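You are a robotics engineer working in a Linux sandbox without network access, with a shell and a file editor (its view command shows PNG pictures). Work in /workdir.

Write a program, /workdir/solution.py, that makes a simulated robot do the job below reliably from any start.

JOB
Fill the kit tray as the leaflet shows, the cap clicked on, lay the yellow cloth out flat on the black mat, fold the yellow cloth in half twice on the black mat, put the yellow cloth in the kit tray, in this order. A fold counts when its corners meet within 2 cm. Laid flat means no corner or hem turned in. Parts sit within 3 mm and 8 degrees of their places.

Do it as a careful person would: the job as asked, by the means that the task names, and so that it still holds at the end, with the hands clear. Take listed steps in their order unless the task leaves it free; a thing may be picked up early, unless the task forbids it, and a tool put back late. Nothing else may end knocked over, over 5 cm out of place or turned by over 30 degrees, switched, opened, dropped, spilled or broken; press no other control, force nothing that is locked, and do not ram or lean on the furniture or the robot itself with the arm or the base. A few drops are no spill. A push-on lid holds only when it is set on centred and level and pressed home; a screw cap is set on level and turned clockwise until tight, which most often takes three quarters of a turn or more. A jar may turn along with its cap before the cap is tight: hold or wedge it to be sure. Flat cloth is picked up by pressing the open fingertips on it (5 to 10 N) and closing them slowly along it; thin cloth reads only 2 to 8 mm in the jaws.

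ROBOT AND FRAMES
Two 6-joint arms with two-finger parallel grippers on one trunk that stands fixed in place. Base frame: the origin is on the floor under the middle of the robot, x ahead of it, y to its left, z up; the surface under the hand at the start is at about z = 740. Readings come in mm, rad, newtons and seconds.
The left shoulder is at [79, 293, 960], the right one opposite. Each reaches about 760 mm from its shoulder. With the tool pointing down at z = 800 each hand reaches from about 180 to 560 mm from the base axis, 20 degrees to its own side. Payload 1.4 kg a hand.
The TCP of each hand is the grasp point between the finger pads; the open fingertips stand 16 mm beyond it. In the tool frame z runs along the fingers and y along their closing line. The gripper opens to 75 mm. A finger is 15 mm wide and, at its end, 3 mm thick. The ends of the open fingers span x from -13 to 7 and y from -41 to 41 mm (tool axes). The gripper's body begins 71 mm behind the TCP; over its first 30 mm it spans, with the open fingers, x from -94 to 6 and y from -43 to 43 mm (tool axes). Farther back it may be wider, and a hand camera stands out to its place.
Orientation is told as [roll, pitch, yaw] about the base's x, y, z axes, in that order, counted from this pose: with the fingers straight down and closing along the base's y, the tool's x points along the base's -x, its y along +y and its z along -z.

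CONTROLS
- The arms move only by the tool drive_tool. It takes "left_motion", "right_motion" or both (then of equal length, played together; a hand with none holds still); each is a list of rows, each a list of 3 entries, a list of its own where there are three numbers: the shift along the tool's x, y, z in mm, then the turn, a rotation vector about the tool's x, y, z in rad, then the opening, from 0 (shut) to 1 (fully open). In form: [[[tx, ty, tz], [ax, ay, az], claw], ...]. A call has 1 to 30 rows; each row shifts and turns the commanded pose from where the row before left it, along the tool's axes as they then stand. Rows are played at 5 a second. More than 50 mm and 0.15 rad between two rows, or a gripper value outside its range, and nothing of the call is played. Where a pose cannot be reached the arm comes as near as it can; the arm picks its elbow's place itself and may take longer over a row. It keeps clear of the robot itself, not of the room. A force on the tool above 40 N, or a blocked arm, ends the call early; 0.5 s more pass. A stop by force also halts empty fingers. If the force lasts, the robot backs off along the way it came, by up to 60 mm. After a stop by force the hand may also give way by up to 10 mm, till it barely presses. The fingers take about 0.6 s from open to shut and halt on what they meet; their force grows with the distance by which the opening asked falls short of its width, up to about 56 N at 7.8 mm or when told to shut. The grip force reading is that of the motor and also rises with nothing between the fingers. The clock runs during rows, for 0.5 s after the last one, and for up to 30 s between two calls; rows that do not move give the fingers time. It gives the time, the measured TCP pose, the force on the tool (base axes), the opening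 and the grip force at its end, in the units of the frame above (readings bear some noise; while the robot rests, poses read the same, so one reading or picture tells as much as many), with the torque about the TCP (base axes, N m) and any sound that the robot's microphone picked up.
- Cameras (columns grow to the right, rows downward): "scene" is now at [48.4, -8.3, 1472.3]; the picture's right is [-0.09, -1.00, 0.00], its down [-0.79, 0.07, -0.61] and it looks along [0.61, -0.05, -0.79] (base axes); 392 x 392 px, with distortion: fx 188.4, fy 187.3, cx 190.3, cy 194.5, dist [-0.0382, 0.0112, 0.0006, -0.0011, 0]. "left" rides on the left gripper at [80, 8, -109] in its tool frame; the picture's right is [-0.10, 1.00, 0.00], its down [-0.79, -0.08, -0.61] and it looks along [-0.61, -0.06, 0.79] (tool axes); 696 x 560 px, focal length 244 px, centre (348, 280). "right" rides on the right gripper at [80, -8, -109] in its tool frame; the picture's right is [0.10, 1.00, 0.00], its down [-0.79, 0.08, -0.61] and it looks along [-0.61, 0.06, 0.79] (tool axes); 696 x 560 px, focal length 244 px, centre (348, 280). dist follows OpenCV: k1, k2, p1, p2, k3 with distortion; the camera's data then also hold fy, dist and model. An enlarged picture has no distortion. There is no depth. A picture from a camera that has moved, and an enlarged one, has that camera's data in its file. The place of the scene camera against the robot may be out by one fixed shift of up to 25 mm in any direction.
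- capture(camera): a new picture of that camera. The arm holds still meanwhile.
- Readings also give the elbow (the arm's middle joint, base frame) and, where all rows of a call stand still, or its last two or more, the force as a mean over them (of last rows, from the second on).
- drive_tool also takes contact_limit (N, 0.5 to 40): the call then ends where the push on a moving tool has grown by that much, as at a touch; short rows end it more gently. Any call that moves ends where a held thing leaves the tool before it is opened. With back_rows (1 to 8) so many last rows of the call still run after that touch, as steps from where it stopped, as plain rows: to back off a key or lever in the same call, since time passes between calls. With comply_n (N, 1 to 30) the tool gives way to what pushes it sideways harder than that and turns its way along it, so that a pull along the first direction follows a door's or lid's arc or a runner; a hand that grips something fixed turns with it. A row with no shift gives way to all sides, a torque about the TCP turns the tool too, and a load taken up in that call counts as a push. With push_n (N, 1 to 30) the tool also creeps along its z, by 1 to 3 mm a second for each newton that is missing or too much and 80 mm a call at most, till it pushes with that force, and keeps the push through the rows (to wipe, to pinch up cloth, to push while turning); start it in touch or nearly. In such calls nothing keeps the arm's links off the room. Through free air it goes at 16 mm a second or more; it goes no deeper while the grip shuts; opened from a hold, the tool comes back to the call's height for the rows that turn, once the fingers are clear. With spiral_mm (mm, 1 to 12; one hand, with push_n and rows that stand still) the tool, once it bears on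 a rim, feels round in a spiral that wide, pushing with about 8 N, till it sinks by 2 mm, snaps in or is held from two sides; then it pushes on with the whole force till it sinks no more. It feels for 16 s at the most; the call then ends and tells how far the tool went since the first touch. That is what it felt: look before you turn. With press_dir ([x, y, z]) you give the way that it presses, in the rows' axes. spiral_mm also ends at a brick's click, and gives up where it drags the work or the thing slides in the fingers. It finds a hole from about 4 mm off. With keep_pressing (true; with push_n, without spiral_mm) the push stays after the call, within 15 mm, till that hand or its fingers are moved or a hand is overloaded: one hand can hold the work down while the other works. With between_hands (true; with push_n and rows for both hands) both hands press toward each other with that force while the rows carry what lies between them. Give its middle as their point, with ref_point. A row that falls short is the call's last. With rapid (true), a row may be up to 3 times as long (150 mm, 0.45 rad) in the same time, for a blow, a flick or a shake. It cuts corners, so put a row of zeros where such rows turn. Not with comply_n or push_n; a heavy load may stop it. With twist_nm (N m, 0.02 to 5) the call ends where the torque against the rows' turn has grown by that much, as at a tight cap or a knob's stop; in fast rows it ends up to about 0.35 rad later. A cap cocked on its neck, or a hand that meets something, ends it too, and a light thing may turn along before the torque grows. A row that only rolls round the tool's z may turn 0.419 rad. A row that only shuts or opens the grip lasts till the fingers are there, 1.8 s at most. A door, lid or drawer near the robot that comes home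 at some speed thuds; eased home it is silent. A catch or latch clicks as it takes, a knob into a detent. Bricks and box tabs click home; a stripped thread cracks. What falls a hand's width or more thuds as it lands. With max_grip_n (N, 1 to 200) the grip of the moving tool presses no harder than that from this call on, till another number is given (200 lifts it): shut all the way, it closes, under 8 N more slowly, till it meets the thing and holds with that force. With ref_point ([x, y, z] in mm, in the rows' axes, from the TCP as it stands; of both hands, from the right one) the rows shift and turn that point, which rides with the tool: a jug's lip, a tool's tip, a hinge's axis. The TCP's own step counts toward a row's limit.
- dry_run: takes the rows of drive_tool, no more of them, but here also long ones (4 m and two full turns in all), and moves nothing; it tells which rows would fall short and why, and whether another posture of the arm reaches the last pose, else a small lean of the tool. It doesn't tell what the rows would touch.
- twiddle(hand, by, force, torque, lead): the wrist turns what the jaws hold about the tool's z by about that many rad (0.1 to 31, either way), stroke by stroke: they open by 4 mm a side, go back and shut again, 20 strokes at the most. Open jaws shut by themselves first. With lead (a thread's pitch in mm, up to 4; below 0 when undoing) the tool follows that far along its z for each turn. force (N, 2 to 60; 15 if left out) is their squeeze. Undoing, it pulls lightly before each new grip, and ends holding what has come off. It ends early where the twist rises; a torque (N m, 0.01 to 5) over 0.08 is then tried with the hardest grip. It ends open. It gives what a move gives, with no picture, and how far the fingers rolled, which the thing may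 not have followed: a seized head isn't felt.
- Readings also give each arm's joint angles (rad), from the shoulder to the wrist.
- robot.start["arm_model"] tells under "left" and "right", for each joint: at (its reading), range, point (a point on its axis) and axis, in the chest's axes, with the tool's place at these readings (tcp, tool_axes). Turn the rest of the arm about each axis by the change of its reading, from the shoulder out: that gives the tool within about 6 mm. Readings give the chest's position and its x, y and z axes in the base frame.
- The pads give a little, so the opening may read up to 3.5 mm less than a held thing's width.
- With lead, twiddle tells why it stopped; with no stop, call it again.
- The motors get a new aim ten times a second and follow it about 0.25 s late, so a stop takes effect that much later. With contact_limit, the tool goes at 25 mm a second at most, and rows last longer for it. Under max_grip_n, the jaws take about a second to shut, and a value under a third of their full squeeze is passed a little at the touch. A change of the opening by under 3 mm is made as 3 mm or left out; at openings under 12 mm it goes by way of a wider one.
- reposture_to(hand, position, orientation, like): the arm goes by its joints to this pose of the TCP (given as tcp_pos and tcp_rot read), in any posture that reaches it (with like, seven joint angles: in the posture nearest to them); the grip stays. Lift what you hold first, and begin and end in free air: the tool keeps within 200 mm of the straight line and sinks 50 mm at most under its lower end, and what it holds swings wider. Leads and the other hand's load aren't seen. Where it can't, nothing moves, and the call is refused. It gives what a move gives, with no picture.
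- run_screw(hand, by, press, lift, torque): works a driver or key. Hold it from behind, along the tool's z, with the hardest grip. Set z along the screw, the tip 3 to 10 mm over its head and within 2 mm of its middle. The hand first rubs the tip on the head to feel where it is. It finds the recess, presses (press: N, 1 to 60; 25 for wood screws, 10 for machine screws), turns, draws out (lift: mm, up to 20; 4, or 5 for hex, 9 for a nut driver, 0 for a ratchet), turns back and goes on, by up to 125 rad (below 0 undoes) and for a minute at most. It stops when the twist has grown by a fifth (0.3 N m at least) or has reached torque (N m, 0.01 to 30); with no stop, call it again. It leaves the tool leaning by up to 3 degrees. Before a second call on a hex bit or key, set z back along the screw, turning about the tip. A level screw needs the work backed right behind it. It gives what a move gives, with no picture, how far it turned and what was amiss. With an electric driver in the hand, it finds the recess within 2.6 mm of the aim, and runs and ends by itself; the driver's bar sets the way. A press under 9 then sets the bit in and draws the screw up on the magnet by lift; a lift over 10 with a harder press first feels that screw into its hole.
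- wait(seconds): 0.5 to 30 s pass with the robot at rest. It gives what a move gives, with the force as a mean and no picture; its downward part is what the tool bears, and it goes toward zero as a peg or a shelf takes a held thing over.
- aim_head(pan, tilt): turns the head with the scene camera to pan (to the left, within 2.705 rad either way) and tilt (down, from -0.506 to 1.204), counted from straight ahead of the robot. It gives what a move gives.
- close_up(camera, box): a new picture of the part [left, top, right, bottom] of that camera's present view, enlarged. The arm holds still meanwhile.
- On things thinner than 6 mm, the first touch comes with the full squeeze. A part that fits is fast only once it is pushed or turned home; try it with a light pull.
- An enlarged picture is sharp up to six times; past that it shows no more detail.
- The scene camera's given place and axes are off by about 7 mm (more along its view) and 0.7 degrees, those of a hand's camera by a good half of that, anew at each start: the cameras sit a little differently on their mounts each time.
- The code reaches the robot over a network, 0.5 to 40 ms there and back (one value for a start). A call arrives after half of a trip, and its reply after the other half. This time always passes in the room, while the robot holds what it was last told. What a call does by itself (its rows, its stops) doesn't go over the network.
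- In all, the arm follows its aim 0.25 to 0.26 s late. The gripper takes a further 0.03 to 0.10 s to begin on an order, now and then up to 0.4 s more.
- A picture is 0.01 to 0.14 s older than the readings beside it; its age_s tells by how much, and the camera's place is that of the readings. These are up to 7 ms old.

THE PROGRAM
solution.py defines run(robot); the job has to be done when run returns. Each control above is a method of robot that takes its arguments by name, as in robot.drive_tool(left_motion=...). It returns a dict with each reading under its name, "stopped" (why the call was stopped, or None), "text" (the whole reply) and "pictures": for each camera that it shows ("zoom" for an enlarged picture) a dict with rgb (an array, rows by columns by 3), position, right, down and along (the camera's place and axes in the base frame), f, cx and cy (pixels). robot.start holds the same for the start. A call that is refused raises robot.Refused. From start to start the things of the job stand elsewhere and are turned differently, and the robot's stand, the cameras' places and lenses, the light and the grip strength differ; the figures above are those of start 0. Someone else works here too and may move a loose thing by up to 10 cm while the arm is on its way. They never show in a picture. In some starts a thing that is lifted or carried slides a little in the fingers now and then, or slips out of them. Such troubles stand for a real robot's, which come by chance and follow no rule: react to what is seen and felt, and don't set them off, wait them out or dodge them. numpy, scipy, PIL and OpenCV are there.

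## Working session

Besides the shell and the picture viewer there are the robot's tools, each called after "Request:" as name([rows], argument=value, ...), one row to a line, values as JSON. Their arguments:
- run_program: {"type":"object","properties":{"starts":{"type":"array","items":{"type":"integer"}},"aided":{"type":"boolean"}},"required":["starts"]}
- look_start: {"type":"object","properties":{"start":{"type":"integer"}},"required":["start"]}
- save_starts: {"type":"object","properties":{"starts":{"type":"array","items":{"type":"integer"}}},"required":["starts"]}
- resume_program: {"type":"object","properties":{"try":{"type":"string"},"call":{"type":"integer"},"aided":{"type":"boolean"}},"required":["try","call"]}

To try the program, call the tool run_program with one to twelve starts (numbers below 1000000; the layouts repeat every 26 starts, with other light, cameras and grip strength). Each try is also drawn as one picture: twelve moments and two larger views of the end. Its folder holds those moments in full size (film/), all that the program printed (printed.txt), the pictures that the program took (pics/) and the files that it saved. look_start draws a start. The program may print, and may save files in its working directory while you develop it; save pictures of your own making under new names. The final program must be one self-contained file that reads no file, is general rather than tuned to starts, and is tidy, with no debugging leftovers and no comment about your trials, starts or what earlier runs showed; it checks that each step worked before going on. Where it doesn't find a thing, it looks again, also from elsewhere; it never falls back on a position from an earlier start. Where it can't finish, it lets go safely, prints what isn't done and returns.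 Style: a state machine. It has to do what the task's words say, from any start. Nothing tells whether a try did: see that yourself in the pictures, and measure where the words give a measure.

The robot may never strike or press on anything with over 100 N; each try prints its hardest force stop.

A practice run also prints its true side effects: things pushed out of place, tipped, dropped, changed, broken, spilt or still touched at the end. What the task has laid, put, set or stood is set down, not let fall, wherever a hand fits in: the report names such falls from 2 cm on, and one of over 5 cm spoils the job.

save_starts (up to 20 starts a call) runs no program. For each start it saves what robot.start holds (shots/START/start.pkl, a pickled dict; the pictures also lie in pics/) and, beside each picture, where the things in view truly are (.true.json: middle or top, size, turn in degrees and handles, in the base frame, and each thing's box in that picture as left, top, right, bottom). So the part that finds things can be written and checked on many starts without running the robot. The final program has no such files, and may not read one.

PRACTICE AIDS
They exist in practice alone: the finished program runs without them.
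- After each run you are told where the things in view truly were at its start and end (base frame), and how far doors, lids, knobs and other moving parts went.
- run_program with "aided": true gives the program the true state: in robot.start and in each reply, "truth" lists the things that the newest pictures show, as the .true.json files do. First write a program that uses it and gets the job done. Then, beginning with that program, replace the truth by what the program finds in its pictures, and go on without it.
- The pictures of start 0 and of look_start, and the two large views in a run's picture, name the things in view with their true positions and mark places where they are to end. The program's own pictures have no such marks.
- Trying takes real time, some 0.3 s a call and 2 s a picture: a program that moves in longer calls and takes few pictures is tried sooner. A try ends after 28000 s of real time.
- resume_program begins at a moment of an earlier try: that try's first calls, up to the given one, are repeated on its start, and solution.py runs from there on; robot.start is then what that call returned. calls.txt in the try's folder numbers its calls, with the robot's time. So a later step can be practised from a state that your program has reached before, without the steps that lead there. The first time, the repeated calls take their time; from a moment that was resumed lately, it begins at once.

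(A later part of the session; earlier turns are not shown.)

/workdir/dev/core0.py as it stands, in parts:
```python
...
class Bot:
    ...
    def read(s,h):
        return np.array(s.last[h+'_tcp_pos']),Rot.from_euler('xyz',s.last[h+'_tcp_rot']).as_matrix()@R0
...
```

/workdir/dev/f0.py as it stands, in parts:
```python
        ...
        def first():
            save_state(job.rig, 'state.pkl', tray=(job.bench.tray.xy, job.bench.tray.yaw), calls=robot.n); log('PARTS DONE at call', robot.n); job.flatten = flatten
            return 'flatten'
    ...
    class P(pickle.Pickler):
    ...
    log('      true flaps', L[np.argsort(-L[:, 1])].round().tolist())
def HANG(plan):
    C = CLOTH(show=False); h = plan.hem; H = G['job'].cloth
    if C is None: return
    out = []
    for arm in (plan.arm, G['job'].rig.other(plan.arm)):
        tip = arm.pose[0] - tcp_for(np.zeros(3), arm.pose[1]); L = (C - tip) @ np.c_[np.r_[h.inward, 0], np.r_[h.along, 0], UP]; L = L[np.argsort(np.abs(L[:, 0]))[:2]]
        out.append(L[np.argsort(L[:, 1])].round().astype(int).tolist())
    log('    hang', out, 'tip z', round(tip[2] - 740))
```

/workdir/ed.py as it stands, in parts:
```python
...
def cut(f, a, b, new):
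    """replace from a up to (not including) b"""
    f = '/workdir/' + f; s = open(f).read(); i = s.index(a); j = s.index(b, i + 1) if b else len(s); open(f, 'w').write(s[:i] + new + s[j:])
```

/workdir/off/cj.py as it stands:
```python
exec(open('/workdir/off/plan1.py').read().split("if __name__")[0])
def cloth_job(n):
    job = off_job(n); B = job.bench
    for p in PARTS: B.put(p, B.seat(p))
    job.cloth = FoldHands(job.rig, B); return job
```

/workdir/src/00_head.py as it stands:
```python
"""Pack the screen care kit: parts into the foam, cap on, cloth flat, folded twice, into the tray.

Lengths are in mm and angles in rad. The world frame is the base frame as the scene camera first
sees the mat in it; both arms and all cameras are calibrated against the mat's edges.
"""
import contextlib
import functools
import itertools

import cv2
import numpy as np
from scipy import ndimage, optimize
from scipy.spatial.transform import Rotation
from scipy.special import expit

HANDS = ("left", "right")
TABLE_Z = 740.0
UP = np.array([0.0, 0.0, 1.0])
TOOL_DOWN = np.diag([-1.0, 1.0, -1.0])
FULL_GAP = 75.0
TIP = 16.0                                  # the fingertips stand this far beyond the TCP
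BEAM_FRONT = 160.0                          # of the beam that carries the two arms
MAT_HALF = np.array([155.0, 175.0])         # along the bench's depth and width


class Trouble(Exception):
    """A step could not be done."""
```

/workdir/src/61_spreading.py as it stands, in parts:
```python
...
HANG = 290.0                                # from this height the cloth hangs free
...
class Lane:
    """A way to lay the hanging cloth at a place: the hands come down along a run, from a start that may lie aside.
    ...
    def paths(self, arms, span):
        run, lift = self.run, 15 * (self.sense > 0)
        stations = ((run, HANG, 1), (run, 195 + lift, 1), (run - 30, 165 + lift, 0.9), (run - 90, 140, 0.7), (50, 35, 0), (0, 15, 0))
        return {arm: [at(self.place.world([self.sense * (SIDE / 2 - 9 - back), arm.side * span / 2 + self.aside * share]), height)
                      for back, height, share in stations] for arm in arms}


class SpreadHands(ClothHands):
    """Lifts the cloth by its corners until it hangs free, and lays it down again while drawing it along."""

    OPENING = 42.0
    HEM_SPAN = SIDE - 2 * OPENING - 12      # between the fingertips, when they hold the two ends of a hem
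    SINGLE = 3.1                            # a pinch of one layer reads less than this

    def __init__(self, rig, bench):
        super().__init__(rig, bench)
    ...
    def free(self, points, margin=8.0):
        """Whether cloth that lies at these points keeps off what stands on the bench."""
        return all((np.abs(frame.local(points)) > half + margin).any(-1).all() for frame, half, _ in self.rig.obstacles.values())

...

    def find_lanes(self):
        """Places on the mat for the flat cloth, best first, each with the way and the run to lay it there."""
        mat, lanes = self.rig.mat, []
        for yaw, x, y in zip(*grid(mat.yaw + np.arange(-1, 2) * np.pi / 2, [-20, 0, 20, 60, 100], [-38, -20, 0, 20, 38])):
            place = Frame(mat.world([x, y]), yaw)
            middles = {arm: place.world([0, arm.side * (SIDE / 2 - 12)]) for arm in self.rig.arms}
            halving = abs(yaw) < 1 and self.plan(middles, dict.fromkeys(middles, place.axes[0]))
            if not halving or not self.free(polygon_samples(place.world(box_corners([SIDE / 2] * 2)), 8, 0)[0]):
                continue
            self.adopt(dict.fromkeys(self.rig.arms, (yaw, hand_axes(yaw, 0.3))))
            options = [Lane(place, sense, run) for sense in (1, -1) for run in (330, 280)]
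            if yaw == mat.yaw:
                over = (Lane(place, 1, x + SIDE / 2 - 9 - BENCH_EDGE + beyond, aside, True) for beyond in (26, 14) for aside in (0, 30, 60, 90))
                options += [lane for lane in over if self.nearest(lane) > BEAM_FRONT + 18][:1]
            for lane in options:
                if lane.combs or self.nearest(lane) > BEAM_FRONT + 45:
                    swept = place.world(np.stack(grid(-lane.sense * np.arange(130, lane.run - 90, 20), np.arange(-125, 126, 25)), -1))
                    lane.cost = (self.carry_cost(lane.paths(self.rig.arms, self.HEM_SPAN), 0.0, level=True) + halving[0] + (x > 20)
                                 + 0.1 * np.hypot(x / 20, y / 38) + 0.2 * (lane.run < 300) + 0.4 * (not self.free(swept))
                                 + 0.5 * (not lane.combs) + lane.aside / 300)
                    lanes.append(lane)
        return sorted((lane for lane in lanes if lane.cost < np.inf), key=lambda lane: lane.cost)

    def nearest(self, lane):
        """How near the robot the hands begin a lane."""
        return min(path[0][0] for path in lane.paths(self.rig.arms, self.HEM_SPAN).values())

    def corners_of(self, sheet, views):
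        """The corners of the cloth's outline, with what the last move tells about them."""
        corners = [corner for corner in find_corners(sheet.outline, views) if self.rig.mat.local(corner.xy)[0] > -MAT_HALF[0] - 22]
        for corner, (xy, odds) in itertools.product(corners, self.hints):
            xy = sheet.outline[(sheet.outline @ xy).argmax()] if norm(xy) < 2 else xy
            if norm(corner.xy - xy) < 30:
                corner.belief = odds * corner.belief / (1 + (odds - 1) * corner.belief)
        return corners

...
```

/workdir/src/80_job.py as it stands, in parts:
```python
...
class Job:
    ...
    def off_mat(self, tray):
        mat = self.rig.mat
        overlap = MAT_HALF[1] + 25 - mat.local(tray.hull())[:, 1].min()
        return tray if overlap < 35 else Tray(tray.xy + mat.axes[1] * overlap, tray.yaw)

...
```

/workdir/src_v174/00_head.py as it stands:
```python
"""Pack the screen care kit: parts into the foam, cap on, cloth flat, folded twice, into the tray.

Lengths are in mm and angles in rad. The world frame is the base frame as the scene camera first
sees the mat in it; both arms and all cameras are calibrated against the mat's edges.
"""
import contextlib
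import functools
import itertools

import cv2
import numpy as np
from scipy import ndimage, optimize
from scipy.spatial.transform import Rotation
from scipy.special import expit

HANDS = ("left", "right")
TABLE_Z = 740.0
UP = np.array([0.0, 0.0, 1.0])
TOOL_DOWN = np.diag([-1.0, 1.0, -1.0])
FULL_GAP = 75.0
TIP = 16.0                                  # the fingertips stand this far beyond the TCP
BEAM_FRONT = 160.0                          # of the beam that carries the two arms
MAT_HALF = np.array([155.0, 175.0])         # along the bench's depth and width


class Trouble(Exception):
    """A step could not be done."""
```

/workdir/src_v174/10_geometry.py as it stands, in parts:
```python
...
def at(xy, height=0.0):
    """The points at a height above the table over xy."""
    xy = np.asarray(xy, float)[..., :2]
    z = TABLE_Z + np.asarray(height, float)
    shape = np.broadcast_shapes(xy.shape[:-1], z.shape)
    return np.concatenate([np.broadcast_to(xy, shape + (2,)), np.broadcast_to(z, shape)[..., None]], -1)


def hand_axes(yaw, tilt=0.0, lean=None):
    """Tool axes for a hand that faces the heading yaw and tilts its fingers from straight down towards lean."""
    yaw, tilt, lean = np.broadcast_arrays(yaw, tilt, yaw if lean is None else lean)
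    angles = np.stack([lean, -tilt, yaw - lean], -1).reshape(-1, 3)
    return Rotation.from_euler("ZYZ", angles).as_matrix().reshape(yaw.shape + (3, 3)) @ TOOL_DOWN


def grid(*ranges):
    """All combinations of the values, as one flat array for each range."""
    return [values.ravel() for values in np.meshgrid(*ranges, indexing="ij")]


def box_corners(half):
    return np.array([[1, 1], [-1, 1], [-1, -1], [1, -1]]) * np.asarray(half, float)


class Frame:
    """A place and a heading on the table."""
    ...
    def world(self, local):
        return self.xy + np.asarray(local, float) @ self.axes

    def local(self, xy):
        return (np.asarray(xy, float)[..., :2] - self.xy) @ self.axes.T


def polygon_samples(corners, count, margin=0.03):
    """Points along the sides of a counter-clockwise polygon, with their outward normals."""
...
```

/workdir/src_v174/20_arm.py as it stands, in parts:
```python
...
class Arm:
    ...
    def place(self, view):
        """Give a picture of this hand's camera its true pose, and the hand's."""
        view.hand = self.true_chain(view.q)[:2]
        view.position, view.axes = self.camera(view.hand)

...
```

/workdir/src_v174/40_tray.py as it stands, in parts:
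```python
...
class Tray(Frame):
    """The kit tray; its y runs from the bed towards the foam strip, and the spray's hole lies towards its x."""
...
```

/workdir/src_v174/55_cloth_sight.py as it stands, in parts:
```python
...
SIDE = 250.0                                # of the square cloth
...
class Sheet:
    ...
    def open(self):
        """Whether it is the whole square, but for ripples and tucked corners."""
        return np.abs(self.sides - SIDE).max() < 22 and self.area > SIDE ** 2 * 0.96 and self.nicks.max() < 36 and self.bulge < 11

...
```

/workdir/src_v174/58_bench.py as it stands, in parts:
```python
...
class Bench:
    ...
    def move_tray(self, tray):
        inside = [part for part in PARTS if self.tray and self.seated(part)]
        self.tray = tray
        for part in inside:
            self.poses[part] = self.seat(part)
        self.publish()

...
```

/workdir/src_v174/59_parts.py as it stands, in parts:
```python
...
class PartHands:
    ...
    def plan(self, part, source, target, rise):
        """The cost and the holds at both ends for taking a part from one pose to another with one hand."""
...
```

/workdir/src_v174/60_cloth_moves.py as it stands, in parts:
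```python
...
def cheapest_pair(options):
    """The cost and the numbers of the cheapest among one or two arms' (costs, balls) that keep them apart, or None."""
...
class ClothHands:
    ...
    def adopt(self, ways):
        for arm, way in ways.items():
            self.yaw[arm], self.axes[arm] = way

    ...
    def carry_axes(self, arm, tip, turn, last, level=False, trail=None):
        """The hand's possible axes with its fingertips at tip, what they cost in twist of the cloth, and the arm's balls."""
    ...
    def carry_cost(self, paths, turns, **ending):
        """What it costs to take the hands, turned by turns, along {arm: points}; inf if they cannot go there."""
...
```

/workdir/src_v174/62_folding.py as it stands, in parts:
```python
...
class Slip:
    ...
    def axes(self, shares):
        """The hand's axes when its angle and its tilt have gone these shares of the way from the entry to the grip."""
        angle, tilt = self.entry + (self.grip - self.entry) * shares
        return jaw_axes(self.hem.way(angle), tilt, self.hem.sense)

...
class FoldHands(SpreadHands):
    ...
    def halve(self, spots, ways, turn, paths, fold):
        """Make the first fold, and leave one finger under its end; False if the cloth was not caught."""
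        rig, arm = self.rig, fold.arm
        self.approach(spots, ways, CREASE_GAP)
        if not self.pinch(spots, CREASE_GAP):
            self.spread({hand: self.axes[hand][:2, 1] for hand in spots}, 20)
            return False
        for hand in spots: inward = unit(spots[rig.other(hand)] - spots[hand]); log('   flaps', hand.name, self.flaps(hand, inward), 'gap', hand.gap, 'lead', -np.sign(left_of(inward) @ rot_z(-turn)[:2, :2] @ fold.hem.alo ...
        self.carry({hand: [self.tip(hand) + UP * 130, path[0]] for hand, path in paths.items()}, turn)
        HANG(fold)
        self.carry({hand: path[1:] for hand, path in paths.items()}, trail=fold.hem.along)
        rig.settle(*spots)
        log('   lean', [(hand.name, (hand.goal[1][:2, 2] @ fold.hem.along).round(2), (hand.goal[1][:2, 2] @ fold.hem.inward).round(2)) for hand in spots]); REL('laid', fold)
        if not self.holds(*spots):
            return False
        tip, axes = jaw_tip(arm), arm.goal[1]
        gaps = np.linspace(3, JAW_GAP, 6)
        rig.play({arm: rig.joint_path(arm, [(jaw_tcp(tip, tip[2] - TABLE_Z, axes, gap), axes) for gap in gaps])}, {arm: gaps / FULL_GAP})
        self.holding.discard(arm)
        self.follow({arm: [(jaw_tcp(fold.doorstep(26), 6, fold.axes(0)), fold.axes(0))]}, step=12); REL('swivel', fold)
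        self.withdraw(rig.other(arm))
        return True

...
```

```bash
cd /workdir; sed -i 's/def HANG(plan)/def HUNG(plan)/' dev/f0.py; sed -i 's/        HANG(fold)/        HUNG(fold)/' src/62_folding.py; sed -i 's/^MAT_HALF = \(.*\)$/MAT_HALF = \1\nBENCH_EDGE = -170.0                         # where the bench begins, from the middle of the mat/' src/00_head.py
cat > off/lanes.py <<'E'
exec(open('/workdir/off/cj.py').read())
for arg in sys.argv[1:]:
    n, sx, sy, dx, dy = (list(map(int, arg.split(','))) + [0] * 4)[:5]
    job = cloth_job(n); H, rig = job.cloth, job.rig; B = job.bench
    rig.mat = mat = Frame(rig.mat.xy + [sx, sy], rig.mat.yaw)
    B.move_tray(job.off_mat(Tray(B.tray.xy + [sx, sy], B.tray.yaw)))
    t0 = time.time(); L = H.find_lanes(); d = lambda l: (mat.local(l.place.xy).round().astype(int).tolist(), round(float(l.place.yaw), 1), l.sense, int(l.run), l.aside, round(float(l.cost), 2))
    C = [l for l in L if l.combs]
    print(arg, mat.xy.round(), len(L), 'best', d(L[0]), 'combs', len(C), [d(l) for l in C[:2]], round(time.time() - t0), flush=True)
E
(python3 off/lanes.py 0 1 4 7 8 15 17 20 23 1,-15,0 > /tmp/l1.txt 2>&1 &); python3 off/lanes.py 3 13 16 24 25 3,15,-15 13,-15,-15 24,15,-15; sleep 3; cat /tmp/l1.txt
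```

```text
3 [ 344. -182.] 29 best ([0, 0], 0.8, -1, 280, 0.0, 1.16) combs 0 [] 3
13 [ 344. -111.] 66 best ([0, 38], -0.8, 1, 312, 30, 0.62) combs 9 [([0, 38], -0.8, 1, 312, 30, 0.62), ([0, 20], -0.8, 1, 312, 30, 0.7)] 6
16 [ 309. -146.] 22 best ([0, 38], -0.8, 1, 312, 60, 0.95) combs 6 [([0, 38], -0.8, 1, 312, 60, 0.95), ([0, 20], -0.8, 1, 312, 90, 1.07)] 2
24 [ 380. -146.] 58 best ([20, 38], 0.8, 1, 330, 0.0, 1.04) combs 0 [] 5
25 [ 344. -111.] 66 best ([0, 38], -0.8, 1, 312, 30, 0.68) combs 9 [([0, 38], -0.8, 1, 312, 30, 0.68), ([0, 20], -0.8, 1, 312, 30, 0.7)] 6
3,15,-15 [ 359. -197.] 32 best ([0, 0], 0.8, -1, 280, 0.0, 1.06) combs 0 [] 3
13,-15,-15 [ 329. -126.] 50 best ([0, 38], -0.8, 1, 312, 30, 0.71) combs 8 [([0, 38], -0.8, 1, 312, 30, 0.71), ([0, 20], -0.8, 1, 312, 60, 0.83)] 5
24,15,-15 [ 395. -161.] 62 best ([0, 38], 0.8, 1, 330, 0.0, 1.0) combs 0 [] 5
0 [ 422. -135.] 84 best ([0, 20], 0.0, 1, 312, 0, 0.51) combs 12 [([0, 20], 0.0, 1, 312, 0, 0.51), ([0, 38], 0.0, 1, 312, 0, 0.57)] 9
1 [372.  65.] 100 best ([0, 0], 0.0, 1, 300, 0, 0.46) combs 20 [([0, 0], 0.0, 1, 300, 0, 0.46), ([0, -20], 0.0, 1, 300, 0, 0.51)] 9
4 [422. 115.] 99 best ([0, 0], 0.0, 1, 312, 0, 0.46) combs 18 [([0, 0], 0.0, 1, 312, 0, 0.46), ([0, -20], 0.0, 1, 312, 0, 0.5)] 9
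7 [ 372. -185.] 59 best ([0, 0], 0.0, -1, 330, 0.0, 1.14) combs 0 [] 8
```

```bash
cd /workdir; cat /tmp/l1.txt | tail -6; cat > /tmp/t.py <<'E'
exec(open('/workdir/off/cj.py').read())
for n in (7, 8, 23, 3, 24):
    job = cloth_job(n); H, rig = job.cloth, job.rig; mat = rig.mat
    H.adopt(dict.fromkeys(rig.arms, (mat.yaw, hand_axes(mat.yaw, 0.3))))
    for x, y, aside in ((-20, 38, 0), (-20, 38, 60), (-20, 60, 120), (0, 38, 120)):
        lane = Lane(Frame(mat.world([x, y]), mat.yaw), 1, x + 116 + 170 + 20, aside, True); P = lane.paths(rig.arms, H.HEM_SPAN); out = []
        for i, st in enumerate(zip(*P.values())):
            o = [H.carry_axes(a, t, 0, i == 5, level=True)[1:] for a, t in zip(P, st)]; b = cheapest_pair(o)
            out.append(round(float(b[0]), 1) if b else 'LR'[int(len(o[0][0]) > 0)] if min(len(k[0]) for k in o) == 0 else 'x')
        print(n, x, y, aside, round(H.nearest(lane)), out)
E
python3 /tmp/t.py
```

```text
1 [372.  65.] 100 best ([0, 0], 0.0, 1, 300, 0, 0.46) combs 20 [([0, 0], 0.0, 1, 300, 0, 0.46), ([0, -20], 0.0, 1, 300, 0, 0.51)] 9
4 [422. 115.] 99 best ([0, 0], 0.0, 1, 312, 0, 0.46) combs 18 [([0, 0], 0.0, 1, 312, 0, 0.46), ([0, -20], 0.0, 1, 312, 0, 0.5)] 9
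7 [ 372. -185.] 59 best ([0, 0], 0.0, -1, 330, 0.0, 1.14) combs 0 [] 8
8 [ 422. -235.] 36 best ([-20, 38], 0.0, -1, 330, 0.0, 1.33) combs 0 [] 5
15 [372. -85.] 94 best ([0, 0], 0.0, 1, 300, 0, 0.48) combs 15 [([0, 0], 0.0, 1, 300, 0, 0.48), ([0, 20], 0.0, 1, 300, 0, 0.53)] 10
17 [372. 215.] 50 best ([0, -20], 0.0, -1, 330, 0.0, 1.23) combs 0 [] 7
7 -20 38 0 182 ['R', 0.3, 0.2, 0.0, 0.0, 0.1]
7 -20 38 60 182 ['R', 0.2, 0.1, 0.0, 0.0, 0.1]
7 -20 60 120 182 [0.1, 0.1, 0.1, 0.1, 0.0, 0.1]
7 0 38 120 182 [0.1, 0.1, 0.1, 0.1, 0.0, 0.1]
8 -20 38 0 232 ['R', 0.2, 0.1, 0.0, 0.0, 0.1]
8 -20 38 60 232 [0.2, 0.1, 0.0, 0.0, 0.0, 0.1]
8 -20 60 120 232 [0.1, 0.1, 0.1, 0.0, 0.1, 0.2]
8 0 38 120 232 [0.1, 0.1, 0.1, 0.0, 0.0, 0.5]
23 -20 38 0 282 [0.0, 0.0, 0.0, 0.1, 0.0, 0.1]
23 -20 38 60 282 [0.1, 0.0, 0.0, 0.1, 0.0, 0.1]
23 -20 60 120 282 [0.1, 0.1, 0.0, 0.1, 0.1, 0.1]
23 0 38 120 282 [0.1, 0.1, 0.1, 0.1, 0.0, 0.5]
3 -20 38 0 182 [0.2, 0.1, 0.1, 0.0, 0.1, 0.1]
3 -20 38 60 224 [0.0, 0.0, 0.1, 0.1, 0.1, 0.1]
3 -20 60 120 282 [0.1, 0.0, 0.0, 0.0, 0.0, 0.1]
3 0 38 120 267 [0.0, 0.0, 0.0, 0.0, 0.1, 0.1]
24 -20 38 0 218 [0.0, 0.1, 0.1, 0.0, 0.1, 0.1]
24 -20 38 60 260 [0.0, 0.0, 0.1, 0.1, 0.1, 0.1]
24 -20 60 120 318 [0.1, 0.0, 0.0, 0.0, 0.2, 0.1]
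24 0 38 120 303 [0.1, 0.0, 0.0, 0.0, 0.1, 0.1]
```

```bash
cd /workdir; cat > /tmp/e2.py <<'E'
from ed import *
f='src/61_spreading.py'
cut(f,'        stations = ((run, HANG, 1)','class SpreadHands','''        backs, heights = np.array([run, run, run - 30, run - 90, 50, 0]), (HANG, 195 + lift, 165 + lift, 140, 35, 15)
        middles = np.c_[self.sense * (SIDE / 2 - 9 - backs), np.sign(self.aside) * np.maximum(abs(self.aside) + backs - run, 0)]
        return {arm: [at(self.place.world(middle + [0, arm.side * span / 2]), height) for middle, height in zip(middles, heights)]
                for arm in arms}


''')
cut(f,'    def find_lanes(','    def corners_of(','''    def lane_cost(self, lane):
        """How awkward a lane is for the hands; inf if they cannot go along it."""
        paths, place = lane.paths(self.rig.arms, self.HEM_SPAN), lane.place
        if min(path[0][0] for path in paths.values()) < BEAM_FRONT + (18 if lane.combs else 45):
            return np.inf
        self.adopt(dict.fromkeys(paths, (place.yaw, hand_axes(place.yaw, 0.3))))
        swept = place.world(np.stack(grid(-lane.sense * np.arange(130, lane.run - 90, 20), np.arange(-125, 126, 25)), -1))
        return (self.carry_cost(paths, 0.0, level=True) + 0.2 * (lane.run < 290) + 0.4 * (not self.free(swept))
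                + 0.5 * (not lane.combs) + abs(lane.aside) / 300)

    def find_lanes(self):
        """The lanes to those places on the mat where the hands can go on to fold the cloth, best first."""
        mat, arms, lanes = self.rig.mat, self.rig.arms, []
        for x, y in zip(*grid([-20, 0, 20], [-38, -20, 0, 20, 38])):
            places = [Frame(mat.world([x, y]), yaw) for yaw in mat.yaw + np.arange(-1, 2) * np.pi / 2 if abs(yaw) < 1]
            plans = [self.plan({arm: place.world([0, arm.side * (SIDE / 2 - 12)]) for arm in arms}, dict.fromkeys(arms, place.axes[0]))
                     for place in places]
            if not any(plans) or not self.free(polygon_samples(places[0].world(box_corners([SIDE / 2] * 2)), 8, 0)[0]):
                continue
            over = (Lane(Frame(places[0].xy, mat.yaw), 1, x + SIDE / 2 - 9 - BENCH_EDGE + beyond, aside, True)
                    for beyond in (26, 14) for aside in (0, 30, 60, -60, 90, -90, 120, -120))
            options = [Lane(place, sense, run) for place in places for sense in (1, -1) for run in (330, 280)]
            for lane in options + list(itertools.islice((lane for lane in over if self.lane_cost(lane) < np.inf), 1)):
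                lane.cost = self.lane_cost(lane) + min(plan[0] for plan in plans if plan) + 0.1 * np.hypot(x / 20, y / 38)
                lanes.append(lane)
        return sorted((lane for lane in lanes if lane.cost < np.inf), key=lambda lane: lane.cost)

''')
E
python3 /tmp/e2.py; (python3 off/lanes.py 0 1 4 7 8 15 17 20 23 1,-15,0 > /tmp/l1.txt 2>&1 &); python3 off/lanes.py 3 13 16 24 25 3,15,-15 13,-15,-15 24,15,-15 7,-15,-15 8,15,-15 23,15,-15 17,-10,15; sleep 3; cat /tmp/l1.txt; cat src/55_cloth_sight.py | sed -n 20,75p
```

```text
3 [ 344. -182.] 45 best ([0, 38], -0.8, 1, 312, 30, 0.52) combs 9 [([0, 38], -0.8, 1, 312, 30, 0.52), ([20, 20], -0.8, 1, 332, 30, 0.56)] 6
13 [ 344. -111.] 61 best ([0, 38], -0.8, 1, 312, 30, 0.57) combs 15 [([0, 38], -0.8, 1, 312, 30, 0.57), ([0, 20], -0.8, 1, 312, 30, 0.62)] 7
16 [ 309. -146.] 19 best ([0, 38], -0.8, 1, 312, 60, 0.77) combs 9 [([0, 38], -0.8, 1, 312, 60, 0.77), ([20, 38], -0.8, 1, 332, 60, 0.79)] 3
24 [ 380. -146.] 93 best ([0, 0], -0.8, 1, 312, 0, 0.33) combs 15 [([0, 0], -0.8, 1, 312, 0, 0.33), ([0, 20], -0.8, 1, 312, 0, 0.39)] 10
25 [ 344. -111.] 61 best ([0, 38], -0.8, 1, 312, 30, 0.54) combs 15 [([0, 38], -0.8, 1, 312, 30, 0.54), ([20, 38], -0.8, 1, 332, 30, 0.57)] 8
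3,15,-15 [ 359. -197.] 41 best ([0, 20], -0.8, 1, 312, 0, 0.37) combs 6 [([0, 20], -0.8, 1, 312, 0, 0.37), ([0, 38], -0.8, 1, 312, 0, 0.41)] 5
13,-15,-15 [ 329. -126.] 44 best ([20, 38], -0.8, 1, 332, 30, 0.63) combs 12 [([20, 38], -0.8, 1, 332, 30, 0.63), ([0, 38], -0.8, 1, 312, 30, 0.65)] 6
24,15,-15 [ 395. -161.] 86 best ([0, 0], -0.8, 1, 312, 0, 0.3) combs 10 [([0, 0], -0.8, 1, 312, 0, 0.3), ([0, 20], -0.8, 1, 312, 0, 0.35)] 10
7,-15,-15 [ 357. -200.] 30 best ([0, 0], 0.0, -1, 330, 0.0, 1.17) combs 0 [] 3
8,15,-15 [ 437. -250.] 33 best ([-20, 38], 0.0, 1, 292, 60, 0.94) combs 5 [([-20, 38], 0.0, 1, 292, 60, 0.94), ([0, 38], 0.0, 1, 312, 60, 1.14)] 6
23,15,-15 [ 487. -200.] 36 best ([-20, 38], 0.0, 1, 292, 0, 0.75) combs 5 [([-20, 38], 0.0, 1, 292, 0, 0.75), ([0, 38], 0.0, 1, 312, 0, 0.95)] 5
17,-10,15 [362. 230.] 39 best ([0, -38], 0.0, 1, 300, -120, 1.04) combs 9 [([0, -38], 0.0, 1, 300, -120, 1.04), ([20, -38], 0.0, 1, 320, -120, 1.08)] 13
0 [ 422. -135.] 63 best ([0, 20], 0.0, 1, 312, 0, 0.51) combs 15 [([0, 20], 0.0, 1, 312, 0, 0.51), ([-20, 20], 0.0, 1, 292, 0, 0.57)] 9
1 [372.  65.] 55 best ([0, 0], 0.0, 1, 300, 0, 0.46) combs 15 [([0, 0], 0.0, 1, 300, 0, 0.46), ([0, -20], 0.0, 1, 300, 0, 0.51)] 8
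4 [422. 115.] 66 best ([0, 0], 0.0, 1, 312, 0, 0.46) combs 15 [([0, 0], 0.0, 1, 312, 0, 0.46), ([0, -20], 0.0, 1, 312, 0, 0.5)] 9
7 [ 372. -185.] 42 best ([0, 20], 0.0, 1, 300, 90, 0.86) combs 12 [([0, 20], 0.0, 1, 300, 90, 0.86), ([0, 38], 0.0, 1, 300, 90, 0.88)] 14
8 [ 422. -235.] 45 best ([-20, 38], 0.0, 1, 292, 60, 0.98) combs 11 [([-20, 38], 0.0, 1, 292, 60, 0.98), ([-20, 20], 0.0, 1, 292, 90, 0.99)] 10
15 [372. -85.] 54 best ([0, 0], 0.0, 1, 300, 0, 0.48) combs 15 [([0, 0], 0.0, 1, 300, 0, 0.48), ([0, 20], 0.0, 1, 300, 0, 0.53)] 8
17 [372. 215.] 39 best ([0, -20], 0.0, 1, 300, -120, 0.99) combs 9 [([0, -20], 0.0, 1, 300, -120, 0.99), ([0, -38], 0.0, 1, 300, -120, 1.0)] 14
20 [472. -85.] 75 best ([0, 0], 0.0, 1, 312, 0, 0.46) combs 15 [([0, 0], 0.0, 1, 312, 0, 0.46), ([0, 20], 0.0, 1, 312, 0, 0.49)] 9
def area(contour):
    return cross2(contour, np.roll(contour, -1, 0)).sum() / 2


def cloth_outline(views, height, middle, half, cell):
    """The counter-clockwise outline of the largest yellow thing round middle, taken to lie at this height, or None;
    and those points of it where it goes on out of sight."""
    steps = np.arange(-half, half, cell)
    points = at(middle + np.stack(np.meshgrid(steps, steps), -1), height)
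    yellow, seen = np.zeros((2,) + points.shape[:2], bool)
    for view in views:
        pixels = view.project(points)
        fresh = view.sees(pixels) & ~seen
        yellow[fresh], seen = sample(yellowness(view.rgb), pixels[fresh]) > 0.6, seen | fresh
    mask = ndimage.binary_opening(yellow).astype(np.uint8)
    contours = cv2.findContours(mask, cv2.RETR_EXTERNAL, cv2.CHAIN_APPROX_NONE)[0]
    contour = max(contours, key=cv2.contourArea, default=None)
    if contour is None or cv2.contourArea(contour) * cell ** 2 < 2500:
        return None, None
    columns, rows = contour[:, 0].T
    outline = ndimage.gaussian_filter1d(points[rows, columns, :2], 1.2, axis=0, mode="wrap")
    cut = ndimage.binary_dilation(~seen, iterations=3, border_value=1)[rows, columns]
    return resample(outline if area(outline) > 0 else outline[::-1]), outline[cut]


class Corner:
    """A jutting point of an outline, and the belief that it is one of the cloth's own corners.

    Such a corner is sharp and evenly lit, whereas the end of a fold is blunt and shaded."""

    def __init__(self, outline, index, views):
        self.index, self.xy = index, outline[index]
        self.ahead, self.behind = (unit(outline[(index + sense * np.arange(14, 24)) % len(outline)].mean(0)
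                                        - outline[(index + sense * np.arange(2, 8)) % len(outline)].mean(0)) for sense in (1, -1))
        self.inward = towards(heading(self.ahead) + (heading(self.behind) - heading(self.ahead)) % (2 * np.pi) / 2)
        offsets = np.stack(np.meshgrid(*[np.arange(-36, 37.0)] * 2), -1)
        points, near = at(self.xy + offsets, 3), norm(offsets) < 36
        view = max(views, key=lambda view: view.sees(view.project(points)).sum())
        pixels = view.project(points)
        inside = ndimage.binary_erosion(sample(yellowness(view.rgb), pixels) > 0.6, iterations=2) & near & view.sees(pixels)
        light = ndimage.gaussian_filter(np.log(sample(view.gray, pixels) + 1) * inside, 1.2)[inside]
        shading = np.std(light / ndimage.gaussian_filter(inside * 1.0, 1.2)[inside]) if inside.sum() > 40 else 1.0
        width = norm(outline[(index + 40) % len(outline)] - outline[index - 40])
        self.belief = expit(4.2 - 15.2 * inside.sum() / near.sum() - 0.68 * np.log(shading + 0.005) - width / 30)


def find_corners(outline, views):
    before, after = np.roll(outline, 9, 0) - outline, np.roll(outline, -9, 0) - outline
    bend = np.arctan2(cross2(-before, after), np.sum(-before * after, -1))
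    peaks = (bend == ndimage.maximum_filter1d(bend, 21, mode="wrap")) & (bend > 0.45)
    return [Corner(outline, index, views) for index in np.flatnonzero(peaks)]


def pinch_spots(view, near, outward, lines, opening):
    """For each closing line, the outmost places round near where both open fingertips land on the cloth."""
    steps = np.arange(-100, 101.0)
```

```bash
cd /workdir && wc -l src/*.py && cat bf.sh && cat dev/params.txt && cat src/58_bench.py
```

```text
    29 src/00_head.py
   283 src/10_geometry.py
   303 src/20_arm.py
   407 src/30_rig.py
   250 src/40_tray.py
   132 src/55_cloth_sight.py
   150 src/58_bench.py
   352 src/59_parts.py
   311 src/60_cloth_moves.py
   331 src/61_spreading.py
   388 src/62_folding.py
   321 src/80_job.py
  3257 total
#!/bin/bash
cd /workdir; ./b.sh dev/dbg.py dev/p2.py dev/f0.py
max=11, tmax=1300


# ---------------------------------------------------------------- what stands where

class Bench:
    """Keeps track of the tray, the parts and the cloth, and tells the rig what to keep clear of."""

    TILES = [(60, -110), (60, 110), (240, -110), (240, 110), (-90, -110), (-90, 110), (240, 340), (-20, 340), (60, -300)]

    def __init__(self, rig):
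        self.rig, self.tray, self.cloth = rig, None, None
        self.poses, self.views = {}, []
        self.publish()

    def publish(self):
        mat = self.rig.mat
        boxes = {"back of the bench": (Frame(mat.world([650, 100]), mat.yaw), np.array([300, 600]), 300),
                 "side of the bench": (Frame(mat.world([100, -565]), mat.yaw), np.array([270, 300]), 45)}
        boxes.update({part.name: part.obstacle(*pose) for part, pose in self.poses.items()})
        if self.tray is not None:
            boxes.update(self.tray.obstacles())
        self.rig.obstacles = boxes

    def put(self, part, pose):
        self.poses.pop(part, None)
        if pose is not None:
            self.poses[part] = pose
        self.publish()

    def on_bench(self, xy):
        return (np.abs(self.rig.mat.local(xy) - [130, 60]) < [305, 460]).all(-1)

    def seat(self, part):
        """Where the part belongs."""
        if part is CAP:
            foot, axis = self.poses[SPRAY]
            return foot + axis * CAP_SEAT, axis
        return self.tray.seat(part)

    def seated(self, part):
        known = part in self.poses and (part is not CAP or self.seated(SPRAY))
        return known and norm(self.poses[part][0] - self.seat(part)[0]) < 3

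    def wide_view(self):
        return self.rig.scene_view(at(self.rig.mat.world([130, 110] + box_corners([290, 400]))))

    def look_at_tray(self):
        """True if the scene camera shows the tray; what sits in it goes along with it."""
        before = self.tray
        inside = [part for part in self.poses if self.seated(part)] if before else []
        for rough in (before, None):
            rough = rough or find_tray(self.wide_view(), self.rig.mat)
            if rough is not None:
                view = self.rig.scene_view(rough.foam_corners())
                for part in inside:
                    view.hide(part.hull(at(rough.world(before.local(self.poses[part][0])), self.poses[part][0][2] - TABLE_Z), UP))
                tray, _, share = rough.fitted(view)
                if share > 0.5:
                    self.move_tray(tray)
                    return True
        return False

    def check_seats(self):
        """Forget where those parts are that do not stand in the tray as they should."""
        inside = [part for part in PARTS if self.seated(part) and part is not CAP]
        view = inside and self.rig.scene_view(np.vstack([self.tray.foam_corners() + UP * height for height in (0, 70)]))
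        for part in inside:
            if not self.stands_right(part, view):
                self.put(part, None); log('   FORGET', part.name)

    def move_tray(self, tray):
        inside = [part for part in PARTS if self.tray and self.seated(part)]
        self.tray = tray
        for part in inside:
            self.poses[part] = self.seat(part)
        self.publish()

    def spot(self, part, view, near=None, within=130.0):
        """The pose of a loose part in a picture, or None."""
        if part is CAP:
            for other, pose in self.poses.items():
                if other is not CAP:
                    view.hide(other.hull(*pose))

        def allowed(xy):
            outside = (np.abs(self.tray.local(xy)) > Tray.HALF + 5).any(-1)
            return self.on_bench(xy) & outside & (near is None or norm(xy - near[:2]) < within)

        return part.find(view, allowed)

    def tile(self, xy, half=130):
        return self.rig.scene_view(np.vstack([at(xy[:2] + box_corners([half, half]), height) for height in (0, 60)]))

    def look_for(self, parts):
        """Find these loose parts with the scene camera, or else with the hands' cameras; gives those that none shows."""
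        tiles, views = [self.rig.mat.world(tile) for tile in self.TILES], {}
        for part in sorted(parts, key=lambda part: part is CAP):
            last = self.poses.get(part)
            order = range(len(tiles)) if last is None else np.argsort(norm(tiles - last[0][:2]))
            self.put(part, None)
            for i in order:
                if i not in views:
                    views[i] = self.tile(tiles[i])
                rough = self.spot(part, views[i])
                pose = rough and self.spot(part, self.tile(rough[0], 70), rough[0], 40)
                if pose:
                    self.put(part, pose)
                    break
        away = unit(self.cloth.mean(0) - self.rig.scene["position"][:2])
        for xy in [self.cloth[(self.cloth @ away).argmax()], self.cloth.mean(0), *tiles]:
            missing = [part for part in parts if part not in self.poses]
            view = missing and self.rig.peek(at(xy + box_corners([90, 90])), enlarged=True)
            for part in missing if view else ():
                self.put(part, self.spot(part, view)); log('   peeked', part.name, self.poses.get(part))
        return [part for part in parts if part not in self.poses]

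    def stands_right(self, part, view):
        """Whether the part's colour keeps within the outline that it has when it is in its place."""
        foot, axis = self.poses[part]
        rings = [foot + axis * height + at(towards(np.arange(12) * np.pi / 6) * (part.radius + out), -TABLE_Z)
                 for out, over in ((3, 4), (22, 22)) for height in (0, part.bands[-1][1] + over)]
        inner, outer = (view.covered(np.vstack(pair)) for pair in (rings[:2], rings[2:]))
        coloured = (part.tone(view) > 0.5) & outer
        return (coloured & ~inner).sum() <= 0.15 * coloured.sum() + 20

    def cloth_unmoved(self):
        """Whether the scene camera shows the cloth's edge where it was seen last."""
        view = self.rig.scene_view(np.vstack([at(self.cloth + offset) for offset in box_corners([14, 14])]))
        inward = left_of(unit(np.roll(self.cloth, -4, 0) - np.roll(self.cloth, 4, 0)))
        pixels = view.project(at(np.array([self.cloth + inward * 7, self.cloth - inward * 7]), 4))
        inner, outer = sample(yellowness(view.rgb), pixels)[:, view.sees(pixels).all(0)] > 0.6
        log('   unmoved', (outer | ~inner).sum(), len(inner))
        return (outer | ~inner).sum() < 0.5 * len(inner) + 30

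    def look_at_cloth(self, height=3.0, closely=False):
        """True if the cameras show the cloth; closely, a hand's camera fills in what the scene camera does not show."""
        rig = self.rig
        rough = cloth_outline([self.wide_view()], height, rig.mat.world([0, 130]), 420, 3)[0]
        if rough is None or not closely:
            self.cloth = rough
            return rough is not None
        views = self.views = [rig.scene_view(np.vstack([at(rough + offset, height) for offset in box_corners([14, 14])]))]; G['view'] = views[0]
        while True:
            self.cloth, cut = cloth_outline(views, height, (rough.min(0) + rough.max(0)) / 2, np.ptp(rough, axis=0).max() / 2 + 70, 0.7)
            if self.cloth is None or len(cut) == 0 or len(views) > 2:
                return self.cloth is not None
            view = rig.peek(at(cut[np.argsort(cut[:, 0])[len(cut) // 2]] + box_corners([55, 55]))); log('   peek', len(cut), cut.mean(0), view is not None)
            if view is None:
                return True
            views.append(view); G['peek'] = view
```

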